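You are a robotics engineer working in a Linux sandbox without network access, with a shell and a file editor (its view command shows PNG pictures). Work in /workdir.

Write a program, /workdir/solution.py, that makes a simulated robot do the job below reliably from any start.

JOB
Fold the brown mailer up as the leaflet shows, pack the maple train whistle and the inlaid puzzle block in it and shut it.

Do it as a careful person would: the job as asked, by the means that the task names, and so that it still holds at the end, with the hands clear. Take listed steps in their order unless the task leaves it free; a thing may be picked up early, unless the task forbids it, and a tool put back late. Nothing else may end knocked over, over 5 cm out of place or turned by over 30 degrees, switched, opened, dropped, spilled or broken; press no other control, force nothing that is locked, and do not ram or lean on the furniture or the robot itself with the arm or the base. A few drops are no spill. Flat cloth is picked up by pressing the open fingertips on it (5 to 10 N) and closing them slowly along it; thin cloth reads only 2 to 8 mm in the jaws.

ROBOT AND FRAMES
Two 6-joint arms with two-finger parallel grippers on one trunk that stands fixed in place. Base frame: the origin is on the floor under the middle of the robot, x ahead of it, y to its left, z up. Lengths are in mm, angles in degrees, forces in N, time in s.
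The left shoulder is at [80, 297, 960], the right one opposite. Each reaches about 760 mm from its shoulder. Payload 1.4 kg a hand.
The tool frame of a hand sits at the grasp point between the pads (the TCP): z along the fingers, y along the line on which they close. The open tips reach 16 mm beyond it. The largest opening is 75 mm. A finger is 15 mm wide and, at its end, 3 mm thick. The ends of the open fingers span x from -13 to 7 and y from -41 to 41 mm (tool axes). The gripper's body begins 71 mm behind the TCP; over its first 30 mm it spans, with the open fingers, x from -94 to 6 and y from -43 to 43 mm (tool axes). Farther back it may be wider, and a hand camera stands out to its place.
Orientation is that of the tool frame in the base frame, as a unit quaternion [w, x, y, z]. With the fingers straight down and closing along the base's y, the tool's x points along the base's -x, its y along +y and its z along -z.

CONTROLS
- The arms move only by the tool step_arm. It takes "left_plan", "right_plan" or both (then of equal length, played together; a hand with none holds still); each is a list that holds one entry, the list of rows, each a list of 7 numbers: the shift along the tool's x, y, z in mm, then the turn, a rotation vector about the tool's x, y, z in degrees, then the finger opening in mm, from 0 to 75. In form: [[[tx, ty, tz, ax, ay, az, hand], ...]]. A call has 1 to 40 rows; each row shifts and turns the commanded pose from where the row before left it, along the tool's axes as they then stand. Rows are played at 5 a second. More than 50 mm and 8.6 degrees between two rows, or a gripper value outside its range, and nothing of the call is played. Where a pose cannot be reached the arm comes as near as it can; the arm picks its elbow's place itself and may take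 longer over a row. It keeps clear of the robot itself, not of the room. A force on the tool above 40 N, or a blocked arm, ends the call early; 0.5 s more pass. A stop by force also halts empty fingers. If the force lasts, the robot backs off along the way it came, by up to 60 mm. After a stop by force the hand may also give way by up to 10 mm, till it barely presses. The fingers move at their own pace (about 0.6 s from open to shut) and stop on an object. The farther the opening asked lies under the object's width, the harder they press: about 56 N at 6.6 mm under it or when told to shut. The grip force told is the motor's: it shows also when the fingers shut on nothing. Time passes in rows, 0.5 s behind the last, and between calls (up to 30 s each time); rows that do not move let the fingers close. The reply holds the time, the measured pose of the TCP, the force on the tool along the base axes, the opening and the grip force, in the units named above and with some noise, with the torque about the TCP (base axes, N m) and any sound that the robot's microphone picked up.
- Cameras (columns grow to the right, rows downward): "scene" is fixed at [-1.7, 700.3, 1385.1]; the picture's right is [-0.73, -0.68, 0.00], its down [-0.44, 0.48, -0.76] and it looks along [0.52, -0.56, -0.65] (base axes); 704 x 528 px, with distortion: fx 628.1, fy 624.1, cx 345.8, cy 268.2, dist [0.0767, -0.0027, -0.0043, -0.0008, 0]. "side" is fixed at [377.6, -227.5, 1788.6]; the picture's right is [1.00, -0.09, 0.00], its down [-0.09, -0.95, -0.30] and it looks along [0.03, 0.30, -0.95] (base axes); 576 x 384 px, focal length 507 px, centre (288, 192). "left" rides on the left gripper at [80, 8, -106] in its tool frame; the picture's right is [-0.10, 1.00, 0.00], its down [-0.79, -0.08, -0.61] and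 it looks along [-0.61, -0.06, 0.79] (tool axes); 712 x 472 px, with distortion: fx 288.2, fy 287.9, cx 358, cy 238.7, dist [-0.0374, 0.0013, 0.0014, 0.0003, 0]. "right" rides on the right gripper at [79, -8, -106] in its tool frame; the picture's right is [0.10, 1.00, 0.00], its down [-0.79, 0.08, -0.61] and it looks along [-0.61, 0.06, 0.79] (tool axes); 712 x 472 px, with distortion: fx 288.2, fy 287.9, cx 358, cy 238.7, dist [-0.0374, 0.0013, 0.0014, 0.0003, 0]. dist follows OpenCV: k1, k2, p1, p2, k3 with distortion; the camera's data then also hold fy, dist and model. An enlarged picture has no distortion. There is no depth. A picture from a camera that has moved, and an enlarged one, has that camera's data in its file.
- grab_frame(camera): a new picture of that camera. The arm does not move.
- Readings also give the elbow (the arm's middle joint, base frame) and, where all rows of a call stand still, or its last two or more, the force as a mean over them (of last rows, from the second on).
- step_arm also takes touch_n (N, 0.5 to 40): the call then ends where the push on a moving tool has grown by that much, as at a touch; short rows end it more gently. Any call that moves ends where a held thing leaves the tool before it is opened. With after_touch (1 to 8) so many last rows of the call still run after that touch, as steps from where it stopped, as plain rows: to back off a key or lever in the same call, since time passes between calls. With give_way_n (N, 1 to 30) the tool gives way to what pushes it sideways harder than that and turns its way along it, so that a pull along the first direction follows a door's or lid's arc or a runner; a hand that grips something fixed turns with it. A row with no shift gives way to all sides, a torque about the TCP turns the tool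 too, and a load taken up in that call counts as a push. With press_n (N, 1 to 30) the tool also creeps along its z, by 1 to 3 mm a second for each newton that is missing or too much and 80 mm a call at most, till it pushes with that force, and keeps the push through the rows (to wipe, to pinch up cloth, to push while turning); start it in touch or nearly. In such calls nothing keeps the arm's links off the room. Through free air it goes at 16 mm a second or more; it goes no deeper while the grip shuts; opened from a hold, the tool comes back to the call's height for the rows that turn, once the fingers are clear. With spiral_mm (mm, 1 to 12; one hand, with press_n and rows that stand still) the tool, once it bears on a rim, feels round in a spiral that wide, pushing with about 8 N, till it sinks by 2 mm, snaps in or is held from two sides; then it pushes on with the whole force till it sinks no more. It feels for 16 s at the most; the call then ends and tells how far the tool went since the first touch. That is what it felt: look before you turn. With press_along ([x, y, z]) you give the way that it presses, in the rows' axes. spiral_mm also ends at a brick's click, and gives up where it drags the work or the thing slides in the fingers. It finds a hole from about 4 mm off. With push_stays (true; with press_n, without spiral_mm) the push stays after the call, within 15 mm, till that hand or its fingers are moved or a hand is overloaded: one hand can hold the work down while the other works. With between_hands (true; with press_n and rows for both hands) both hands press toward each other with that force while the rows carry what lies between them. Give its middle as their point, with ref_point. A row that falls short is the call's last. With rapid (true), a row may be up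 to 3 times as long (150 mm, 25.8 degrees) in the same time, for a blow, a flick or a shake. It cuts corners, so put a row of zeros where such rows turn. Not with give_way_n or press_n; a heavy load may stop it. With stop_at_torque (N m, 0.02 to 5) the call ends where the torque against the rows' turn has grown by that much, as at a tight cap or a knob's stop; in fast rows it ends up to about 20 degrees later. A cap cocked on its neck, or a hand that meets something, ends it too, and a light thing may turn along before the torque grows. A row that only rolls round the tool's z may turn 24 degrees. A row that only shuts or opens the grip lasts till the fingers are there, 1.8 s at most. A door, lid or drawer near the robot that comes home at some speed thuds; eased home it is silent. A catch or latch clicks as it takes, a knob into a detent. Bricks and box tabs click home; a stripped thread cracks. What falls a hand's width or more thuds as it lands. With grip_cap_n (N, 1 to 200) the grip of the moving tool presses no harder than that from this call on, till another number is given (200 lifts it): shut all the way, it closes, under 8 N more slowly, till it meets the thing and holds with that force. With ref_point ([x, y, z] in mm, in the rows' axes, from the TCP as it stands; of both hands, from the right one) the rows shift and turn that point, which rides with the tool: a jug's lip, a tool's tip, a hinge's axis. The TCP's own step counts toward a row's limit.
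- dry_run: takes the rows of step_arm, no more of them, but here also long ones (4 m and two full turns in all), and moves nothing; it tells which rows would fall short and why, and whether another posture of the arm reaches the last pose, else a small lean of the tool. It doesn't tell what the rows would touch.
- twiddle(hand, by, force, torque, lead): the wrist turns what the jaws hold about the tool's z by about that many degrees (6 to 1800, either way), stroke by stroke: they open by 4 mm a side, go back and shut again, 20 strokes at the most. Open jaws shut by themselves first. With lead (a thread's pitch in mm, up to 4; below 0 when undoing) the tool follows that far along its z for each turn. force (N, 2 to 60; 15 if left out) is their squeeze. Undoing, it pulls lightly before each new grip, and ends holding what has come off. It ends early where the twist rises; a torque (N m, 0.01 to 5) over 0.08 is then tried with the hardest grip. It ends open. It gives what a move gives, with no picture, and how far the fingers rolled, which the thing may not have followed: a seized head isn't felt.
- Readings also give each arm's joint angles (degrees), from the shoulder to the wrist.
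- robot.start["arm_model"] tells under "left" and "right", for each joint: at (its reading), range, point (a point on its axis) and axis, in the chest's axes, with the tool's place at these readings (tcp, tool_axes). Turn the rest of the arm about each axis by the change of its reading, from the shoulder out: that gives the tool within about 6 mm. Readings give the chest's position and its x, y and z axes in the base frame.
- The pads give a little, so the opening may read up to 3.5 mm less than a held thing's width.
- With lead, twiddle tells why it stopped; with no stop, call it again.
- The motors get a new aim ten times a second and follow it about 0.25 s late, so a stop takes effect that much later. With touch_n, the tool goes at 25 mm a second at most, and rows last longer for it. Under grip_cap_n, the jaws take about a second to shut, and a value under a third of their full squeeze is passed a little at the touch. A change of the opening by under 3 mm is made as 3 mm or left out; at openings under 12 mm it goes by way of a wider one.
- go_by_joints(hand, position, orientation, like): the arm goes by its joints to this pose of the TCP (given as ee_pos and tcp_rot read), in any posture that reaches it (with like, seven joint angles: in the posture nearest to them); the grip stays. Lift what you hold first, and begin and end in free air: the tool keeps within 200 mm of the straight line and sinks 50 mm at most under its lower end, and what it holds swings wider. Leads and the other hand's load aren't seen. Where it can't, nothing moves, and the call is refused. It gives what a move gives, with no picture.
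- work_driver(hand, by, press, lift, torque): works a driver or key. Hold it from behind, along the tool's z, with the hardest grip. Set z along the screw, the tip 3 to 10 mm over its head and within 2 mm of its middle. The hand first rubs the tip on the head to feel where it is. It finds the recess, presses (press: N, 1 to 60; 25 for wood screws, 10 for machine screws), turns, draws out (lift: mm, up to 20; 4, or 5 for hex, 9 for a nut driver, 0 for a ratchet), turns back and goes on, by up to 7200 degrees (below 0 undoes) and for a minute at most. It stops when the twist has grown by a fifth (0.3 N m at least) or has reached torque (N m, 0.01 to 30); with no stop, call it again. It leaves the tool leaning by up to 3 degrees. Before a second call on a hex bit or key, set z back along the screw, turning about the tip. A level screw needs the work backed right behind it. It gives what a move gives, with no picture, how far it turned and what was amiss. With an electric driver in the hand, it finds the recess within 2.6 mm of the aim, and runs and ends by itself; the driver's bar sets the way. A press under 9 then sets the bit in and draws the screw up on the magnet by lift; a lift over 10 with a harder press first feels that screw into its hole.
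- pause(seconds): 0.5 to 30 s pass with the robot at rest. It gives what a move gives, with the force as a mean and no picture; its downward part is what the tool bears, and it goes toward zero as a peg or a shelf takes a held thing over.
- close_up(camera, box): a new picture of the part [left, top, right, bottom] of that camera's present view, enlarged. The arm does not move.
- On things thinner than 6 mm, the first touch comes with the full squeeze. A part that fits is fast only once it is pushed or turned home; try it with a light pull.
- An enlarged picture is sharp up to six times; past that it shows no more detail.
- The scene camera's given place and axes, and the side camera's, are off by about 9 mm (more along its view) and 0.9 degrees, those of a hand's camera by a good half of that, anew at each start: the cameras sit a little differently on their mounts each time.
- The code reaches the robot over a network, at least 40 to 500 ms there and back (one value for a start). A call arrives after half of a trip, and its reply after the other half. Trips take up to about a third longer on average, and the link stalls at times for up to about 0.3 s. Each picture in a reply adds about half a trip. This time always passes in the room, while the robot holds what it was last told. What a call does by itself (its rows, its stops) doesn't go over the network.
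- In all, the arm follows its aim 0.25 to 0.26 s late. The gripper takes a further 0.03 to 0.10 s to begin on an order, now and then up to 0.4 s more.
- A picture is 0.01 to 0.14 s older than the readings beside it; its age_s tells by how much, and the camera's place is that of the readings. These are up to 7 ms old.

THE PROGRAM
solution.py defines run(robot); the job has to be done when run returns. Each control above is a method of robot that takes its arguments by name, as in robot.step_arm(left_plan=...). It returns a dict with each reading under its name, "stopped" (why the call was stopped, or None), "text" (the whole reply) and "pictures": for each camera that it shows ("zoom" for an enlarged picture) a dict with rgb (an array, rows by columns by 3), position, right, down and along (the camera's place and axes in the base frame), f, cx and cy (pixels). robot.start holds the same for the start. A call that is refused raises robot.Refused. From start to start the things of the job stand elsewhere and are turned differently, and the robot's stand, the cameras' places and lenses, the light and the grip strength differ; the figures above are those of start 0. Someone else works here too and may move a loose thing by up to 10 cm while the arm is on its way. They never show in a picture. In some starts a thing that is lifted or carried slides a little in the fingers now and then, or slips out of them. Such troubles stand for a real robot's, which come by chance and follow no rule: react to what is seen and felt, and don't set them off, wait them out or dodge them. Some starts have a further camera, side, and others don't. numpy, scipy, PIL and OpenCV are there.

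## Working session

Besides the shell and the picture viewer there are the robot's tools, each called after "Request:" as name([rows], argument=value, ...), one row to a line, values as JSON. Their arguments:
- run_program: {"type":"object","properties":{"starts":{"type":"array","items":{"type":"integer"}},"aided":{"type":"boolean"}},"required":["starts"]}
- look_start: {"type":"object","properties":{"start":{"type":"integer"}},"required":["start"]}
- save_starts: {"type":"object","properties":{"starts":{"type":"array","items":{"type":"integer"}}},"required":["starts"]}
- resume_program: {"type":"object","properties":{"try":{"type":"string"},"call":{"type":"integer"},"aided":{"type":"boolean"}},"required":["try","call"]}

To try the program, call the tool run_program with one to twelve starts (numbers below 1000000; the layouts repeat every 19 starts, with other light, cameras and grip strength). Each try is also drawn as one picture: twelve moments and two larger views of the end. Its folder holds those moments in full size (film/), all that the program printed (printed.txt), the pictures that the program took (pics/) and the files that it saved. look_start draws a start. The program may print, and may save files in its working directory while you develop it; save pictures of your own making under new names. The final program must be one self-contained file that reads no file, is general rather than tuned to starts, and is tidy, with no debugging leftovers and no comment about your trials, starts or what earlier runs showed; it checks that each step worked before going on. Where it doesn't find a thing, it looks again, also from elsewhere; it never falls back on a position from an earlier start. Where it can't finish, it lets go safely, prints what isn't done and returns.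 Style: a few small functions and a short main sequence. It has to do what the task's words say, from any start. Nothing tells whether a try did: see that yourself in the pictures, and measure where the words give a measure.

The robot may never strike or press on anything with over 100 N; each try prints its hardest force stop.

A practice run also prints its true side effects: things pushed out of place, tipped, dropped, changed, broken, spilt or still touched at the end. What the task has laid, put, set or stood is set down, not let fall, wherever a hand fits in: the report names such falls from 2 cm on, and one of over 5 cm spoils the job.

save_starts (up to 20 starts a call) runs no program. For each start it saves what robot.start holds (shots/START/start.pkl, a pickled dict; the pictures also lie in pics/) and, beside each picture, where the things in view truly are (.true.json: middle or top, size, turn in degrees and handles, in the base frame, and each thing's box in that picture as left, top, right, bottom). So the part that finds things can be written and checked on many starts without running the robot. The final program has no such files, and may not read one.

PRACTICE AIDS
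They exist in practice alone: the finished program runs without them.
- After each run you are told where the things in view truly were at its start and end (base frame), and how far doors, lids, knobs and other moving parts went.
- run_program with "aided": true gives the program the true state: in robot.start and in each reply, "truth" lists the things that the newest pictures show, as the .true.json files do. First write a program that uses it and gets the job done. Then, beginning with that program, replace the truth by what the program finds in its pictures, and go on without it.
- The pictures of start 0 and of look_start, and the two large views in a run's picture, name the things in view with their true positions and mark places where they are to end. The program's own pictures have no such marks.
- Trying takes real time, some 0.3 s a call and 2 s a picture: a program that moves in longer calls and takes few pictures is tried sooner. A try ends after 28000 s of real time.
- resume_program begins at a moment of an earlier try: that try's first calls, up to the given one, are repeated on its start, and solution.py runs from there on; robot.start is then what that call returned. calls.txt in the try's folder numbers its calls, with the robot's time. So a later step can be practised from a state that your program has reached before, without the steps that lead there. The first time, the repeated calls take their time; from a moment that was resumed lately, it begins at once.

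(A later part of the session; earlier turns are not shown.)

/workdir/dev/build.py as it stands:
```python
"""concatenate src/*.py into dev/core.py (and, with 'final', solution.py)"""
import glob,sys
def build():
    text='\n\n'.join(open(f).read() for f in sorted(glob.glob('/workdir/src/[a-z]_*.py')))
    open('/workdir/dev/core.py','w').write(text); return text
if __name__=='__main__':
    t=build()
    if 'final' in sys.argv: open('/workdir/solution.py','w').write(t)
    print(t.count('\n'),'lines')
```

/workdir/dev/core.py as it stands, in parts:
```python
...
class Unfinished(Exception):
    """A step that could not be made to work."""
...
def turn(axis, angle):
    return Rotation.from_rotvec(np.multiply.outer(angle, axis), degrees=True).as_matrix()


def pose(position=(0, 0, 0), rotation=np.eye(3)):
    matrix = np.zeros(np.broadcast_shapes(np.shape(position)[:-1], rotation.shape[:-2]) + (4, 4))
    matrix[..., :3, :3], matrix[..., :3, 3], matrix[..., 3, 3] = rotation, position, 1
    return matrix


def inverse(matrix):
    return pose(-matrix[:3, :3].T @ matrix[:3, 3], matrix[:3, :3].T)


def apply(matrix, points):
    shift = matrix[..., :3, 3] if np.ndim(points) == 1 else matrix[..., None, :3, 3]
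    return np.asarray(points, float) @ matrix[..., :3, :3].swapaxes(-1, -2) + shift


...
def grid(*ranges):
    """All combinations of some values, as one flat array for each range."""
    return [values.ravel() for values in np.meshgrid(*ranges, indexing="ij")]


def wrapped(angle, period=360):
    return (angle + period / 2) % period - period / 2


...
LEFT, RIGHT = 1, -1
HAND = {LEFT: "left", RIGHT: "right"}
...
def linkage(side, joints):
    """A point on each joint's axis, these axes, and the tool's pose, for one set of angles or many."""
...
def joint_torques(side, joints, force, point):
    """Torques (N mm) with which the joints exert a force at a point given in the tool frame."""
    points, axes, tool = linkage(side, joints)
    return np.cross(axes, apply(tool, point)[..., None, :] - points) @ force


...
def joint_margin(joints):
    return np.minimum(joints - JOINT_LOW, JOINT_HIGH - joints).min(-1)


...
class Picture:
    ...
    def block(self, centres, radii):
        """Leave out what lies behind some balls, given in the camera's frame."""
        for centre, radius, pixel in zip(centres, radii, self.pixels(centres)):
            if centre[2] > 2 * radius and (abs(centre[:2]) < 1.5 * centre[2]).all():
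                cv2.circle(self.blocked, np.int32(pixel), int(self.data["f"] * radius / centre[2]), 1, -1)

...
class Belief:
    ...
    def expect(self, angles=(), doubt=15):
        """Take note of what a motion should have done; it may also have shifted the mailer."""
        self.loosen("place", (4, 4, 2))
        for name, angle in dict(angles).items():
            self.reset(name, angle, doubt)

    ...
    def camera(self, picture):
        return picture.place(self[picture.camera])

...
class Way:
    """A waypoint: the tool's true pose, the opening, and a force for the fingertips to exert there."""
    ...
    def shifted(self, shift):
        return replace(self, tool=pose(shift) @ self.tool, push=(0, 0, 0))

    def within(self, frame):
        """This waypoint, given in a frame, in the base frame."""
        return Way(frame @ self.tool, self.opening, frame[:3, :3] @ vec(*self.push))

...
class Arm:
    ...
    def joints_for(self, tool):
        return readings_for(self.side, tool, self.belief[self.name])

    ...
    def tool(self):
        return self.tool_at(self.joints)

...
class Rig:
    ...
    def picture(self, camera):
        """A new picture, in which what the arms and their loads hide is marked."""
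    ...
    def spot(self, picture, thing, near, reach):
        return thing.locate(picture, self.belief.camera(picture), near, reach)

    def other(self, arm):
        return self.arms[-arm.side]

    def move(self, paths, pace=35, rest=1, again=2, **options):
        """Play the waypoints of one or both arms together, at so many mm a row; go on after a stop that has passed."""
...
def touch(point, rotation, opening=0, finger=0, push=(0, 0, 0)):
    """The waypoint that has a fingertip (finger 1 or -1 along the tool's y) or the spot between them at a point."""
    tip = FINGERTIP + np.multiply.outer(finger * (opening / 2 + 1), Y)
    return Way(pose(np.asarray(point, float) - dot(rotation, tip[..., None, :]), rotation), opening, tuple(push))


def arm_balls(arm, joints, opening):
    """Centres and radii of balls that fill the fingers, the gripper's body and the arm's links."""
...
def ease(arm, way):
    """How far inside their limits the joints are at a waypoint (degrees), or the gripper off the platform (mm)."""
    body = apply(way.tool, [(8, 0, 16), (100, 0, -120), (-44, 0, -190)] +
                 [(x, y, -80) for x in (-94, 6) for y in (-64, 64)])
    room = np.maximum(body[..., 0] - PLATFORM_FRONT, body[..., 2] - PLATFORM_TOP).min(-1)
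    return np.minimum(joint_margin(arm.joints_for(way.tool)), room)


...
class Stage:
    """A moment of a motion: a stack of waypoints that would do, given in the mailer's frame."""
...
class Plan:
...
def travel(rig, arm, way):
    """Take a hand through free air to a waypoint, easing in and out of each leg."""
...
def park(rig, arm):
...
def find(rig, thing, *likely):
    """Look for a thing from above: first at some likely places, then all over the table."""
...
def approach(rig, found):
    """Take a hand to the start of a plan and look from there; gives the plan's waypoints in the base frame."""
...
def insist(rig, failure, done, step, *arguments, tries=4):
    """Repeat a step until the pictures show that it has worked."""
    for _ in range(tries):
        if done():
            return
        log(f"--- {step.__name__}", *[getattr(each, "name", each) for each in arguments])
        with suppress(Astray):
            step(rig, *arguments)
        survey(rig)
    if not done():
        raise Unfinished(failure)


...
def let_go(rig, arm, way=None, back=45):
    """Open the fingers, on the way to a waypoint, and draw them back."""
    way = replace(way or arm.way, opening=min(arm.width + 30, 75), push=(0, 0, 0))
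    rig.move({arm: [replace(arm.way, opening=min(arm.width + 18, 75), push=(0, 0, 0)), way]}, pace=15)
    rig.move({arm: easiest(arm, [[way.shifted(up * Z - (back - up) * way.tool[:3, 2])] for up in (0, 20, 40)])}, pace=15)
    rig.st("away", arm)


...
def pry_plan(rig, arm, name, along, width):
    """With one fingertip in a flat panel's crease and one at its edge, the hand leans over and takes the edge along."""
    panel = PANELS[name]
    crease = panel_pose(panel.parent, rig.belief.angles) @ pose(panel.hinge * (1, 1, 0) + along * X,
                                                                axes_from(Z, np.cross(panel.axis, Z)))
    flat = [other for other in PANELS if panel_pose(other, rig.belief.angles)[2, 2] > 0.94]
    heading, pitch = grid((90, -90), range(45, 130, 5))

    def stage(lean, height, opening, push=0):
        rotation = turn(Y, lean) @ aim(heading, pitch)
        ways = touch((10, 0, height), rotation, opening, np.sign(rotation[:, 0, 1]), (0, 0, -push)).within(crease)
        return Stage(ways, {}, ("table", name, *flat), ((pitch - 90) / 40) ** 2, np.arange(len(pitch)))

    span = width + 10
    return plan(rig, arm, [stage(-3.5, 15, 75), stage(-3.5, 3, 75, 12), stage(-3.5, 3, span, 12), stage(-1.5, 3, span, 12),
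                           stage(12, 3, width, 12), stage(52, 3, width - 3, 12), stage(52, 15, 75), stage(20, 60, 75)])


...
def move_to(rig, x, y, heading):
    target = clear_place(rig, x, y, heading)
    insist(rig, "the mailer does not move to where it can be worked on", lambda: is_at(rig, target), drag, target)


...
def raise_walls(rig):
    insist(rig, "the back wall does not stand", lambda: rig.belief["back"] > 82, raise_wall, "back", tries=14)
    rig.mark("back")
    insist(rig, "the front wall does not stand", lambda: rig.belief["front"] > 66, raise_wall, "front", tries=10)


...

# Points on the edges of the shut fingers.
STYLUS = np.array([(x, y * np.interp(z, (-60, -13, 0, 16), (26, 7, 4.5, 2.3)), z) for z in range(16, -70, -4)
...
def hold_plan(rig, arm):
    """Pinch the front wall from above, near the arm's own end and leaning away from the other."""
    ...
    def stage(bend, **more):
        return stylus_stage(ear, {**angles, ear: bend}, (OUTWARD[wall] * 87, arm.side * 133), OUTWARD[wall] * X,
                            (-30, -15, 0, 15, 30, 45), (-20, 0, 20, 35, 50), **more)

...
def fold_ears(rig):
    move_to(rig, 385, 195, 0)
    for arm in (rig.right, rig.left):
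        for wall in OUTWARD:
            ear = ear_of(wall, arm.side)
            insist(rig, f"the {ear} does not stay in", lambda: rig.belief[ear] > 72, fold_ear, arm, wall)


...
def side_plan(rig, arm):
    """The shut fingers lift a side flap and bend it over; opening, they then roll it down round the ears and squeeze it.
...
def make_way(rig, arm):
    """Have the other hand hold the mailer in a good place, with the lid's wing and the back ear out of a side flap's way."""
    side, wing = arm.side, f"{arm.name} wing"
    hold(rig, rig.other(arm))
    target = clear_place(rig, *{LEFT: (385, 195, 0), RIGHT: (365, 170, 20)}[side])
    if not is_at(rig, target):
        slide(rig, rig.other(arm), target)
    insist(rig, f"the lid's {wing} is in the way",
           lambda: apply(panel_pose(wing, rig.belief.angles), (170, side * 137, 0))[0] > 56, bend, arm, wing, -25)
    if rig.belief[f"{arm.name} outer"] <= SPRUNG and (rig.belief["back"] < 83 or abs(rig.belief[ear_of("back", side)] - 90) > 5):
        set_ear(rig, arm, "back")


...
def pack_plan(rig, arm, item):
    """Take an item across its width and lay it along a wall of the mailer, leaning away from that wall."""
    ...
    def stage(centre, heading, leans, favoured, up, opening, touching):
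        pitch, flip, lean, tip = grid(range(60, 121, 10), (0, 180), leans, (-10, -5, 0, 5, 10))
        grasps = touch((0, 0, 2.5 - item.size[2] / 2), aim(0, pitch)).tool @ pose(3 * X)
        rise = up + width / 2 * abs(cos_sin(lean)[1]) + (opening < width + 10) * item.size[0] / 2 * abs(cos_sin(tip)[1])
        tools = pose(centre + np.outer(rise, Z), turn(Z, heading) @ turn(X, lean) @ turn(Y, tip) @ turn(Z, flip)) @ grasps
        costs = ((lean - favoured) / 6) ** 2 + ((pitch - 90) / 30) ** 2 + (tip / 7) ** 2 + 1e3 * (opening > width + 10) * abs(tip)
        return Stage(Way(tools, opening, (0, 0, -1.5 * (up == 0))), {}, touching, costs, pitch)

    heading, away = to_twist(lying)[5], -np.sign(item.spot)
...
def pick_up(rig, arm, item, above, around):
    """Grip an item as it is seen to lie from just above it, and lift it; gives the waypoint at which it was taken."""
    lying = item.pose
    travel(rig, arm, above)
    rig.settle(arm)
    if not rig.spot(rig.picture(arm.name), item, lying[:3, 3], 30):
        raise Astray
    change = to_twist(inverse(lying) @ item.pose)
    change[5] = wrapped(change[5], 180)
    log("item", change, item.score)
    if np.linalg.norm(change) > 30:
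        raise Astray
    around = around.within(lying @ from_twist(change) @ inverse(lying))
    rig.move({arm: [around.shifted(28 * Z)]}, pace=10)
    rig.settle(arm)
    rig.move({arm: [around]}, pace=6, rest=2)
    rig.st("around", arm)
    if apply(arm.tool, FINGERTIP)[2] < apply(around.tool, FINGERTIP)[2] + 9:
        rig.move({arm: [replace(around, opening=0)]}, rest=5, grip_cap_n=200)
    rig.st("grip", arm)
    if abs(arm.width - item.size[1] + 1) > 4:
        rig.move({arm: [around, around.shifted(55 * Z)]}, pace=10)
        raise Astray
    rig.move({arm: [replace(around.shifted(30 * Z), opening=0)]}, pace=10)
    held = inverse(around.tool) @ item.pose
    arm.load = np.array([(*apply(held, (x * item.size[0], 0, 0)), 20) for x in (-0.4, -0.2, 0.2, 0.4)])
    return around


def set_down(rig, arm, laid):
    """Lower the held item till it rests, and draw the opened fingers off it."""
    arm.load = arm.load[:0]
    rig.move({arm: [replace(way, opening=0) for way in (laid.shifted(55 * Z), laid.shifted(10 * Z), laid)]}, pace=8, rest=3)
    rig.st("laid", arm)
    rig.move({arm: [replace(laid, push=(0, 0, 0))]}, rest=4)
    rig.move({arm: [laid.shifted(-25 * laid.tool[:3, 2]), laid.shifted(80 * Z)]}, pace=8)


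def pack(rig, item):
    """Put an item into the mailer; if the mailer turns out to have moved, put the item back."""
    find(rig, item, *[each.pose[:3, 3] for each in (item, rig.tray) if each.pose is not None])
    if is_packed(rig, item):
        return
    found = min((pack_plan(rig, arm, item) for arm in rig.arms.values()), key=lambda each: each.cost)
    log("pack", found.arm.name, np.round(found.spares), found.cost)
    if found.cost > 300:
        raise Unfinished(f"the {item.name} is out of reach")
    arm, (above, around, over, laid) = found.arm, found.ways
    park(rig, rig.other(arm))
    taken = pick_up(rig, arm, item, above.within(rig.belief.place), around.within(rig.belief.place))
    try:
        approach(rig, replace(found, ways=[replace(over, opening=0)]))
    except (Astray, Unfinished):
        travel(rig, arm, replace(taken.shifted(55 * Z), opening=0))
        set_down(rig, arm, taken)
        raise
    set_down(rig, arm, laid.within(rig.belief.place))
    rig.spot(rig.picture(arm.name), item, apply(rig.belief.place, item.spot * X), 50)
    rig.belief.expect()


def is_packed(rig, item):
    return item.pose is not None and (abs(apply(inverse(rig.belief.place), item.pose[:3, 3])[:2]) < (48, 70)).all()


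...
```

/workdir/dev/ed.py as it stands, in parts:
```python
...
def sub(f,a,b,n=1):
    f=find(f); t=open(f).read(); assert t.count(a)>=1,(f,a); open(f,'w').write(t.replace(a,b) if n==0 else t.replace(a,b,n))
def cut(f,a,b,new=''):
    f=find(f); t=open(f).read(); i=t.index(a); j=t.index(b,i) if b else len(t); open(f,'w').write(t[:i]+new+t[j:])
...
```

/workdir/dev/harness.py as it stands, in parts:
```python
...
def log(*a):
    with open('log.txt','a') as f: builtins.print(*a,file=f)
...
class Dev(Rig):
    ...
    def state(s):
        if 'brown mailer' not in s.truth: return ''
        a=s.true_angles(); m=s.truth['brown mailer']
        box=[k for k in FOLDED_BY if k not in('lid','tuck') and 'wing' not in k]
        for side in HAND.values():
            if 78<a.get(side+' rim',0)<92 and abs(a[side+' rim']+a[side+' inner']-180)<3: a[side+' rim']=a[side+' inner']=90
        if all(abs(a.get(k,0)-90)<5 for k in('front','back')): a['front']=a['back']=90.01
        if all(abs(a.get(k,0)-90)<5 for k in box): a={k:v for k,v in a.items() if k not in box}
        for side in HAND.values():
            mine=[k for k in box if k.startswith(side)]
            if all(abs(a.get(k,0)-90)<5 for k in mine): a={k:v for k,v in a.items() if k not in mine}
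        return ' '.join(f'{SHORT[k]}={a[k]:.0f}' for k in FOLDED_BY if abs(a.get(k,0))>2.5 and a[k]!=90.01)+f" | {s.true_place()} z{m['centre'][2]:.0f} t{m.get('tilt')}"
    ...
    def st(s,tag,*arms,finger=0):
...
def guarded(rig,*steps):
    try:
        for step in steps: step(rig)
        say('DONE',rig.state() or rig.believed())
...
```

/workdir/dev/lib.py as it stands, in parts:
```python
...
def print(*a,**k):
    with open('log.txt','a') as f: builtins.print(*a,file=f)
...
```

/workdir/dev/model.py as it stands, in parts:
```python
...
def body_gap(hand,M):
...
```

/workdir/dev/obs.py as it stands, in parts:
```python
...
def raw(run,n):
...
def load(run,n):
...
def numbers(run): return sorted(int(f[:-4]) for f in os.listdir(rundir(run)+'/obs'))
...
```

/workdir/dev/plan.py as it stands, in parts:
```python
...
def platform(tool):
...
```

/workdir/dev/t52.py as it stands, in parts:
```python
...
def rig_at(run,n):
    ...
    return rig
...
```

```bash
cd /workdir/dev; cat t51.py | head -40; cat t52.py | head -30; cat obs.py | head -30; ls ../runs/068_start1912/pics | head -5; cat ed.py
```

```text
"""show recorded pictures with the truthful outline: run:n ..."""
from obs import *
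ims=[]; k=float(os.environ.get('K',1)); R=os.environ.get('RUN','064')
for a in sys.argv[1:]:
    r,n=a.split(':'); r=f'{R}_start{r}'; n=min((m for m in numbers(r)),key=lambda m:abs(m-int(n))); o=load(r,n); b=o['belief']
    if not os.environ.get('B'):
        for h,v in o['angles'].items(): b[h]=v
    g=deepcopy(b); g.refine([o['pic']],b,8); f,s=g.support([o['pic']])
    ims.append(label(draw(o['pic'],None if os.environ.get('RAW') else g,k,.7,block=not os.environ.get('RAW')),f"{a} {n} {o['camera']} {f:.0f}/{s:.0f}"))
sheet(ims,min(len(ims),int(os.environ.get('C',3))),'m',float(os.environ.get('S',.8)))
from obs import *
def rig_at(run,n):
    o=raw(run,n); rig=blank_rig(o['place']); rig.belief.adopt(o['belief']); rig.belief.free=o['belief'].free
    m=pickle.loads(pickle.load(open(rundir(run)+'/marks.pkl','rb'))['begun']); rig.tray,rig.far_end,rig.near_end=m['tray'],m['far_end'],m['near_end']
    for side,a in rig.arms.items():
        a.reading=o['reading'][side]; a.joints=a.goal=a.command=solve_joints(side,a.reading); a.width=o['width'][side]; a.opening=0 if a.width<12 else min(a.width,75)
    return rig
def why(rig,arm,found,stages):
    for w,s,p in zip(found.ways,stages,found.spares):
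        pl=rig.belief.place if s.place is None else s.place
        r=Room(rig,arm,pl,s.angles,s.touching); w=w.within(pl); r.spare(w); k=min(r.last,key=r.last.get)
        print(round(p),k,round(r.last[k]),'ease',round(ease(arm,w)),arm.joints_for(w.tool).round())
if __name__=='__main__':
    rig=rig_at('064_start51',90); now=rig.belief['back']; folds=np.r_[now:146:14,153]
    st=ear_stages(rig,'back',LEFT,folds); f=plan(rig,rig.left,st,limit=25); why(rig,rig.left,f,st); print(rig.far_end,rig.near_end,rig.belief['place'],rig.left.joints)
"""recorded pictures with their truth"""
from plan import *
import types
@cache
def rundir(run): return glob.glob(f'/workdir/runs/{run}*')[0]
@cache
def files(d):
    ns=sorted(int(f[:-4]) for f in os.listdir(d+'/obs')); fs=sorted((f for f in glob.glob(d+'/pics/*.png') if not os.path.basename(f).startswith('000')),key=lambda f:int(os.path.basename(f).split('_')[0]))
    assert len(fs)>=len(ns),(len(fs),len(ns))
    return dict(zip(ns,fs[-len(ns):]))
def modern(old):
    if 'shake' not in old.slots: return old
    b=Belief(); i=np.concatenate([old.slots[k] for k in b.slots]); j=np.concatenate([b.slots[k][:len(old.slots[k])] for k in b.slots])
    b.mean[j]=old.mean[i]; b.covariance[np.ix_(j,j)]=old.covariance[np.ix_(i,i)]; return b
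def raw(run,n):
    o=pickle.load(open(f'{rundir(run)}/obs/{n:03d}.pkl','rb')); o['belief']=modern(o['belief']); T=o['truth']
    o['angles']=tied({TRUE[k]:t['now'] for k,t in T.items() if k in TRUE})
    m=T['brown mailer']; o['place']=vec(*m['centre'][:2],wrapped(m['yaw']+90,180)); return o
def load(run,n):
    o=raw(run,n); cam=o['camera']; data=dict(o['data']); data['rgb']=cv2.imread(files(rundir(run))[n])[...,::-1].copy()
    b=o['belief']; arms={}
    for side in HAND:
        a=arms[HAND[side]]=Arm.__new__(Arm); a.side,a.name,a.belief,a.reading,a.width,a.load=side,HAND[side],b,o['reading'][side],o['width'][side],np.zeros((0,4)); a.joints=solve_joints(side,a.reading)
    p=o['pic']=Picture(cam,data,arms.get(cam)); o['arms']=arms
    for a in arms.values():
        if a.name!=cam:
            c,r=arm_balls(a,a.joints,a.width); p.block(apply(inverse(b.camera(p)),c),r)
    return o
def numbers(run): return sorted(int(f[:-4]) for f in os.listdir(rundir(run)+'/obs'))
@cache
000_left.json
000_left.png
000_right.json
000_right.png
000_scene.json
import os; os.chdir('/workdir')
def sub(f,a,b,n=1):
    f=find(f); t=open(f).read(); assert t.count(a)>=1,(f,a); open(f,'w').write(t.replace(a,b) if n==0 else t.replace(a,b,n))
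def cut(f,a,b,new=''):
    f=find(f); t=open(f).read(); i=t.index(a); j=t.index(b,i) if b else len(t); open(f,'w').write(t[:i]+new+t[j:])
def find(f):
    import glob
    return f if '/' in f else glob.glob(f'src/{f}_*.py')[0]
```

```bash
cd /workdir/dev; python3 - <<'EOF'
from ed import *
sub('dev/obs.py',"""    m=T['brown mailer']; o['place']=vec(*m['centre'][:2],wrapped(m['yaw']+90,180)); return o""",
"""    if 'brown mailer' not in T: o['angles'],o['place']=o['belief'].angles,o['belief']['place']; return o
    m=T['brown mailer']; o['place']=vec(*m['centre'][:2],wrapped(m['yaw']+90,180)); return o""")
sub('dev/obs.py',"o['width'][side],np.zeros((0,4))","o['width'][side],o.get('load',{}).get(side,np.zeros((0,4)))")
sub('dev/obs.py',"""            c,r=arm_balls(a,a.joints,a.width); p.block(apply(inverse(b.camera(p)),c),r)
""","""            c,r=arm_balls(a,a.joints,a.width); p.block(apply(inverse(b.camera(p)),c),r)
        else: p.block(apply(inverse(b.camera(p))@a.tool,a.load[:,:3]),a.load[:,3])
""")
sub('dev/t52.py',"['begun']","['get_bearings']")
EOF
cd /workdir/dev; RUN=068 B=1 C=2 S=.85 python3 t51.py 1912:582 1912:606 1904:627 1904:636
```

```text
(no output)
```

View /workdir/my/m.png

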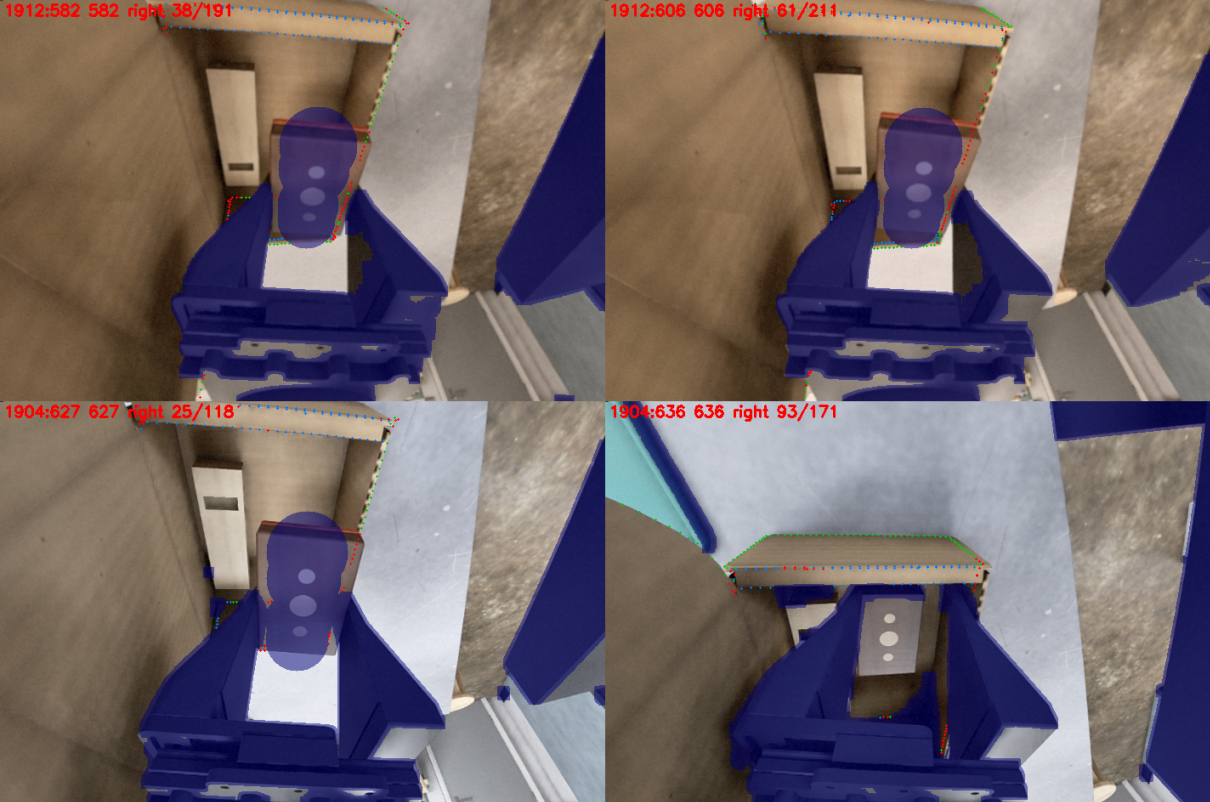

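```bash
cd /workdir; ls runs/068_start1900/film | tr '\n' ' '; python3 - <<'EOF'
import cv2,glob,numpy as np
ims=[]
for d in sorted(glob.glob('/workdir/runs/068_*')):
    fs=sorted((f for f in glob.glob(d+'/pics/*_left.png')),key=lambda f:int(f.split('/')[-1].split('_')[0]))
    im=cv2.imread(fs[-1])[0:330,140:580].copy(); cv2.putText(im,d[-4:],(5,20),0,.7,(0,0,255),2); ims.append(im)
cv2.imwrite('/workdir/my/m.png',cv2.resize(np.vstack([np.hstack(ims[:4]),np.hstack(ims[4:])]),None,fx=.85,fy=.85))
EOF
cd dev; cat > t60.py <<'EOF'
from t52 import *
for run,n in (('068_start1904',368),):
  for x,y in ((372,195),(385,195),(398,195),(372,235),(385,235),(398,235),(410,235),(398,250)):
    rig=rig_at(run,n); arm=rig.left; old=rig.belief.place; held=rig.right.way.within(inverse(old))
    rig.belief['place']=(x,y,0); rig.right.goal=rig.right.joints_for(held.within(rig.belief.place).tool)
    f=side_plan(rig,arm); shut=f.ways[-1]; along=apply(shut.tool,FINGERTIP)[0]; out=[]
    for lean,press,lever in ((6,19,115),(10,20,145),(12,20,155)):
        rot=turn(X,lean)@shut.tool[:3,:3]
        w=replace(touch(vec(along,94.5,25),rot,0,0,(0,0,-press)).within(rig.belief.place),at=FINGERTIP-lever*Y@rot)
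        q=arm.joints_for(w.tool); c=q+np.degrees(joint_torques(1,q,vec(*w.push),w.at)/1000/STIFFNESS)+DROOP
        out.append((round(model.body_gap('left',linkage(1,c)[2])),round(platform(linkage(1,c)[2]))))
    print(x,y,'pitch',round(np.degrees(np.arcsin(-shut.tool[2,2]))),'along',round(along),'cost',round(f.cost,1),'hold',round(hold_plan(rig,rig.right).cost,1),out)
EOF
python3 t60.py
```

```text
00_0s.png 01_81s.png 02_228s.png 03_455s.png 04_726s.png 05_913s.png 06_1240s.png 07_1518s.png 08_1715s.png 09_1886s.png 10_2192s.png 11_2309s.png 372 195 pitch 60 along -5 cost 2.3 hold 0.3 [(-5, -1), (-11, -6), (-12, -6)]
385 195 pitch 60 along -5 cost 2.3 hold 0.3 [(7, 11), (1, 6), (0, 6)]
398 195 pitch 60 along -5 cost 2.3 hold 0.3 [(20, 24), (14, 19), (13, 19)]
372 235 pitch 60 along -5 cost 2.4 hold 0.3 [(-2, 2), (-8, -3), (-9, -4)]
385 235 pitch 60 along -5 cost 2.4 hold 0.3 [(11, 15), (5, 10), (4, 9)]
398 235 pitch 60 along -5 cost 2.4 hold 0.3 [(23, 27), (17, 22), (16, 21)]
410 235 pitch 60 along -5 cost 2.5 hold 0.3 [(34, 38), (29, 33), (28, 33)]
398 250 pitch 60 along -5 cost 2.5 hold 0.3 [(25, 28), (19, 24), (18, 23)]
```

View /workdir/my/m.png

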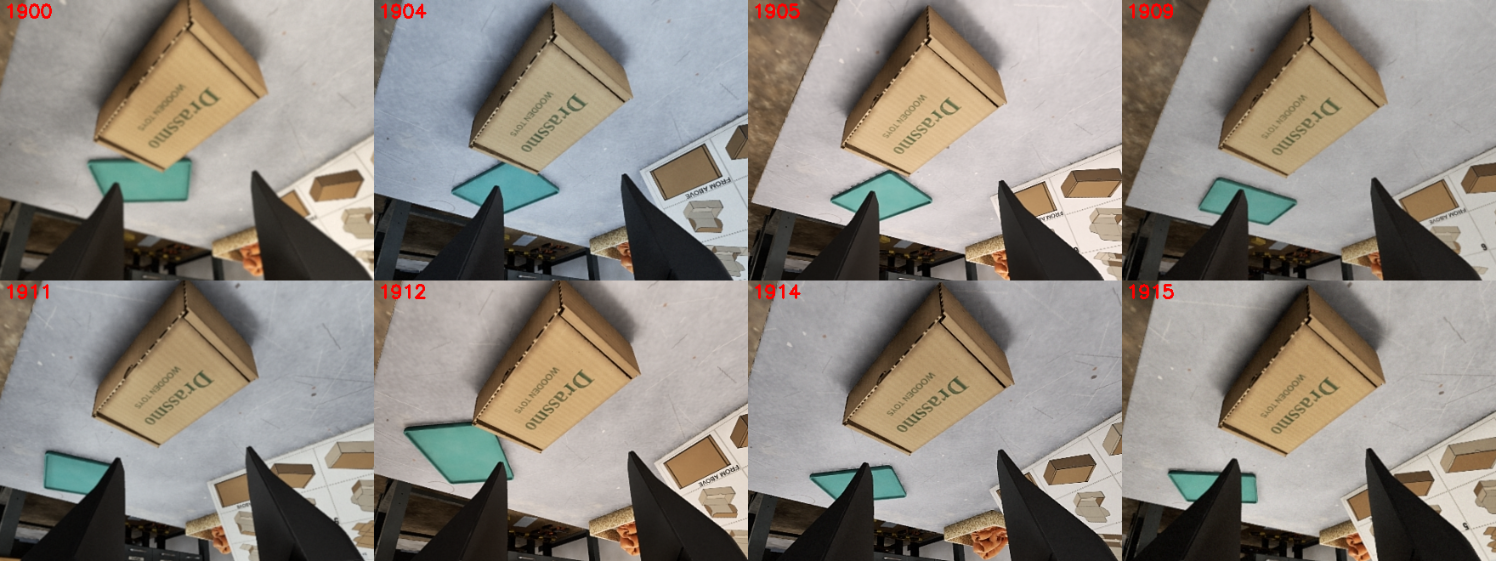

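```bash
cd /workdir/dev; cat t27.py; cat > t60.py <<'EOF'
from t52 import *
for run,n in (('068_start1904',522),):
  n=min((m for m in numbers(run) if raw(run,m)['why']=='glance'),key=lambda m:abs(m-n)); print(n)
  for x,y,h in ((352,170,20),(365,170,20),(378,170,20),(352,215,20),(365,215,14),(378,215,26),(390,215,20)):
    rig=rig_at(run,n); arm=rig.right; old=rig.belief.place; held=rig.left.way.within(inverse(old))
    rig.belief['place']=(x,y,h); rig.left.goal=rig.left.joints_for(held.within(rig.belief.place).tool)
    f=side_plan(rig,arm); shut=f.ways[-1]; along=apply(shut.tool,FINGERTIP)[0]; out=[]
    for lean,press,lever in ((6,19,115),(10,20,145),(12,20,155)):
        rot=turn(X,-lean)@shut.tool[:3,:3]
        w=replace(touch(vec(along,-94.5,25),rot,0,0,(0,0,-press)).within(rig.belief.place),at=FINGERTIP+lever*Y@rot)
        q=arm.joints_for(w.tool); c=q+np.degrees(joint_torques(-1,q,vec(*w.push),w.at)/1000/STIFFNESS)+DROOP
        out.append((round(model.body_gap('right',linkage(-1,c)[2])),round(joint_margin(c))))
    print(x,y,h,'pitch',round(np.degrees(np.arcsin(-shut.tool[2,2]))),'along',round(along),'cost',round(f.cost,1),'hold',round(hold_plan(rig,rig.left).cost,1),out)
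EOF
python3 t60.py; cd ../runs; grep -h -B1 -A1 "click" 068*/log.txt | grep "lean" | awk '{print $3,$4}' | cut -c1-5 | paste - - | tr '\n' ';'
```

```text
"""dry run of the whole job on a layout"""
from plan import *
import json,core,time
def dry(s):
    rig=blank_rig(LAY[s]); T={}
    for f in glob.glob(f'/workdir/shots/{s}/pics/*.true.json'):
        for t in json.load(open(f))['things']: rig.truth[t['name']]=t
    rig.sync_items(); rig.truth={}; a,b=(it.pose for it in rig.items); rig.tray.pose=on_table((*(a+b)[:2,3]/2,to_twist(a)[5]+87))@pose(11*Z); core.get_bearings=lambda rig:None
    xs=apply(rig.belief.place,SAMPLE_POINT)[:,0]; rig.near_end,rig.far_end=xs.min(),xs.max()+5
    os.makedirs(f'/tmp/dry/{s}',exist_ok=True); os.chdir(f'/tmp/dry/{s}'); open('log.txt','w'); t=time.time()
    try: (raise_walls if os.environ.get('W') else steps)(rig)
    except Unfinished as e: log('UNFINISHED',e)
    print(s,round(time.time()-t),'s',rig.n,'calls',flush=True)
for s in sys.argv[1:]: dry(int(s))
521
352 170 20 pitch 60 along -5 cost 12.3 hold 0.6 [(30, 53), (29, 48), (30, 45)]
365 170 20 pitch 60 along -5 cost 12.5 hold 0.5 [(42, 53), (41, 47), (42, 45)]
378 170 20 pitch 60 along -5 cost 10.1 hold 0.4 [(54, 52), (53, 46), (53, 44)]
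352 215 20 pitch 60 along -5 cost 3.3 hold 0.5 [(32, 43), (32, 38), (32, 35)]
365 215 14 pitch 60 along -5 cost 4.8 hold 0.4 [(30, 40), (29, 32), (30, 29)]
378 215 26 pitch 60 along -5 cost 2.7 hold 0.5 [(71, 36), (71, 32), (71, 29)]
390 215 20 pitch 60 along -5 cost 2.9 hold 0.4 [(67, 33), (66, 27), (67, 24)]
6 l[-	8 l[-;8 r[-	10 r[;8 l[-	10 l[;2 r[-	4 r[-;6 l[-	8 l[-;4 r[-	6 r[-;4 l[-	6 l[-;2 r[-	4 r[-;6 l[-	8 l[-;2 r[-	4 r[-;8 l[-	10 l[;2 r[-	4 r[-;2 l[-	4 l[-;2 r[	4 r[-;6 l[-	8 l[-;2 r[-	4 r[-;
```

```bash
cd /workdir/dev; python3 - <<'EOF'
from ed import *
sub('g',"""[stage(-3.5, 15, 75), stage(-3.5, 3, 75, 12), stage(-3.5, 3, span, 12), stage(-1.5, 3, span, 12),
                           stage(12, 3, width, 12), stage(52, 3, width - 3, 12),""",
"""[stage(-3.5, 15, 75), stage(-3.5, 3, 75, 17), stage(-3.5, 3, span, 17), stage(-1.5, 3, span, 18),
                           stage(12, 3, width, 18), stage(52, 3, width - 3, 12),""")
sub('g','tries=14','tries=24'); sub('g','tries=10','tries=20')
sub('h',"move_to(rig, 385, 195, 0)","move_to(rig, *WORKING_PLACE[LEFT])")
sub('h',"*{LEFT: (385, 195, 0), RIGHT: (365, 170, 20)}[side]","*WORKING_PLACE[side]")
sub('h',"# Points on the edges","WORKING_PLACE = {LEFT: (400, 195, 0), RIGHT: (368, 180, 20)}      # where each hand gets at its side of the mailer\n# Points on the edges")
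sub('i',"""        return Stage(Way(tools, opening, (0, 0, -1.5 * (up == 0))), {}, touching, costs, pitch)
""","""        costs += np.exp(np.minimum(-ease(arm, Way(pose(60 * (up == 0) * Z) @ rig.belief.place @ tools, opening)), 10))
        return Stage(Way(tools, opening, (0, 0, -1.5 * (up == 0))), {}, touching, costs, pitch)
""")
sub('i',"""    held = inverse(around.tool) @ item.pose
    arm.load = np.array([(*apply(held, (x * item.size[0], 0, 0)), 20) for x in (-0.4, -0.2, 0.2, 0.4)])
""","""    spots = np.column_stack(grid(np.linspace(-0.5, 0.5, 6), (-0.5, 0.5), [0])) * (item.size - 16)
    arm.load = np.column_stack([apply(inverse(around.tool) @ item.pose, spots), np.full(len(spots), 17)])
""")
cut('i','def pack(rig','def is_packed','''def pack(rig, item):
    """Put an item into the mailer; if the mailer turns out to have moved, put the item back."""
    bed = apply(rig.belief.place, item.spot * X)
    find(rig, item, *[each.pose[:3, 3] for each in (item, rig.tray) if each.pose is not None], bed)
    if is_packed(rig, item):
        return
    found = min((pack_plan(rig, arm, item) for arm in rig.arms.values()), key=lambda each: each.cost)
    log("pack", found.arm.name, np.round(found.spares), found.cost)
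    if found.cost > 300:
        raise Unfinished(f"the {item.name} is out of reach")
    arm, (above, around, over, laid) = found.arm, found.ways
    park(rig, rig.other(arm))
    taken = pick_up(rig, arm, item, above.within(rig.belief.place), around.within(rig.belief.place))
    try:
        approach(rig, replace(found, ways=[replace(over, opening=0)]))
    except Unfinished:
        set_down(rig, arm, taken)
        raise
    set_down(rig, arm, laid.within(rig.belief.place))
    rig.spot(rig.picture(arm.name), item, bed, 50)
    rig.belief.expect()


''')
cut('i','def set_down','def pack(','''def set_down(rig, arm, laid):
    """Lower the held item till it rests, and draw the opened fingers off it."""
    above = replace(laid.shifted(55 * Z), opening=0)
    if np.linalg.norm(above.tool[:3, 3] - arm.tool[:3, 3]) > 70:
        travel(rig, arm, above)
    arm.load = arm.load[:0]
    if not arm.holds:
        let_go(rig, arm, back=0)
        raise Astray
    rig.move({arm: [above, replace(laid.shifted(10 * Z), opening=0), replace(laid, opening=0)]}, pace=8, rest=3)
    rig.st("laid", arm)
    rig.move({arm: [replace(laid, push=(0, 0, 0))]}, rest=4)
    rig.move({arm: [laid.shifted(-25 * laid.tool[:3, 2]), laid.shifted(80 * Z)]}, pace=8)


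''')
sub('dev/harness.py',"""        for side in HAND.values():
            if 78<a.get(side+' rim',0)<92 and abs(a[side+' rim']+a[side+' inner']-180)<3: a[side+' rim']=a[side+' inner']=90
""","")
EOF
python3 build.py; grep -n "def let_go" -A7 core.py; (python3 t27.py 1 2 3 6 7 8 > /tmp/d1.txt 2>&1 & python3 t27.py 10 13 16 17 18 4 > /tmp/d2.txt 2>&1; wait); cat /tmp/d1.txt /tmp/d2.txt | tr '\n' ';'; for s in 1 2 3 4 6 7 8 10 13 16 17 18; do echo "$s: $(grep -E '^(ear|side|pack) |!!|UNF' /tmp/dry/$s/log.txt | sed -E 's/\[.*\] ([0-9]+\.[0-9]).*/\1/' | cut -c1-40 | tr '\n' ';')"; done
```

```text
1959 lines
1258:def let_go(rig, arm, way=None, back=45):
1259-    """Open the fingers, on the way to a waypoint, and draw them back."""
1260-    way = replace(way or arm.way, opening=min(arm.width + 30, 75), push=(0, 0, 0))
1261-    rig.move({arm: [replace(arm.way, opening=min(arm.width + 18, 75), push=(0, 0, 0)), way]}, pace=15)
1262-    rig.move({arm: easiest(arm, [[way.shifted(up * Z - (back - up) * way.tool[:3, 2])] for up in (0, 20, 40)])}, pace=15)
1263-    rig.st("away", arm)
1264-
1265-
1 45 s 389 calls;2 46 s 390 calls;3 41 s 390 calls;6 45 s 391 calls;7 41 s 400 calls;8 41 s 391 calls;10 50 s 391 calls;13 45 s 401 calls;16 38 s 389 calls;17 40 s 391 calls;18 42 s 401 calls;4 40 s 380 calls;1: !! reach 80 (-1, 9, 'left', [-18.0, 66.0;!! reach 82 (-1, 0, 'left', [-18.0, 66.0;ear 5.5;ear 3.6;ear 2.7;ear 4.3;side 2.3;side 2.4;pack right 14.8;pack right 14.0;
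2: !! reach 80 (-1, 9, 'left', [-18.0, 66.0;!! reach 82 (-1, 0, 'left', [-18.0, 66.0;ear 5.5;ear 3.6;ear 2.7;ear 4.3;side 2.3;side 2.5;pack right 11.2;pack right 8.7;
3: !! reach 80 (-3, 9, 'left', [-20.0, 67.0;!! reach 82 (-3, 0, 'left', [-20.0, 67.0;!! reach 84 (-3, 0, 'left', [-24.0, 66.0;ear 5.5;ear 4.1;ear 2.7;ear 4.6;side 2.3;side 4.8;pack right 8.7;pack right 6.9;
4: !! reach 72 (-2, 0, 'left', [-28.0, 66.0;ear 5.5;ear 4.3;ear 2.7;ear 4.7;side 2.4;side 3.1;pack right 15.4;pack right 14.7;
6: !! reach 80 (-1, 9, 'left', [-18.0, 66.0;!! reach 82 (-1, 0, 'left', [-18.0, 66.0;ear 5.5;ear 3.6;ear 2.7;ear 4.3;side 2.3;side 2.4;pack right 13.4;pack right 13.6;
7: !! reach 91 (-1, 9, 'left', [-18.0, 66.0;!! reach 93 (-1, 0, 'left', [-18.0, 66.0;ear 5.5;ear 4.6;ear 2.7;ear 4.7;side 2.3;side 2.5;pack right 10.2;pack right 6.5;
8: !! reach 84 (-3, 0, 'left', [-29.0, 67.0;ear 5.5;ear 4.8;ear 2.7;ear 4.9;side 2.6;side 3.7;pack right 7.8;pack right 5.7;
10: !! reach 54 (-1, 0, 'right', [24.0, 68.0;!! reach 80 (-1, 9, 'left', [-18.0, 66.0;!! reach 82 (-1, 0, 'left', [-18.0, 66.0;ear 5.5;ear 4.0;ear 2.7;ear 4.3;side 2.3;side 2.9;pack right 15.7;pack right 12.1;
13: !! reach 91 (-3, 9, 'left', [-20.0, 67.0;!! reach 93 (-3, 0, 'left', [-20.0, 67.0;!! reach 95 (-3, 0, 'left', [-24.0, 66.0;ear 5.5;ear 4.2;ear 2.7;ear 4.7;side 2.4;side 4.9;pack right 7.9;pack right 6.1;
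16: !! reach 80 (-1, 9, 'left', [-18.0, 66.0;!! reach 82 (-1, 0, 'left', [-18.0, 66.0;ear 5.5;ear 3.6;ear 2.7;ear 4.3;side 2.3;side 2.4;pack right 8.5;pack right 5.8;
17: !! reach 80 (-1, 9, 'left', [-18.0, 66.0;!! reach 82 (-1, 0, 'left', [-18.0, 66.0;ear 5.5;ear 3.8;ear 2.7;ear 4.3;side 2.3;side 2.6;pack right 19.2;pack right 20.5;
18: !! reach 91 (-1, 9, 'left', [-18.0, 66.0;!! reach 93 (-1, 0, 'left', [-18.0, 66.0;ear 5.5;ear 4.4;ear 2.7;ear 4.4;side 2.3;side 2.5;pack right 7.5;pack right 5.3;
```

```bash
cd /workdir; cat > solution.py <<'EOF'
import sys; sys.path.insert(0,'/workdir/dev')
from plan import *
def run(robot):
    guarded(Dev(robot),steps)
EOF
python3 - <<'EOF'
import sys; sys.path.insert(0,'/workdir/dev')
from ed import *
sub('f','''log(f"--- {step.__name__}", *[getattr(each, "name", each) for each in arguments])''','''log(f"--- {step.__name__}", *[getattr(each, "name", getattr(each, "__name__", each)) for each in arguments])''')
EOF
cd dev; python3 build.py
```

```text
1959 lines
```

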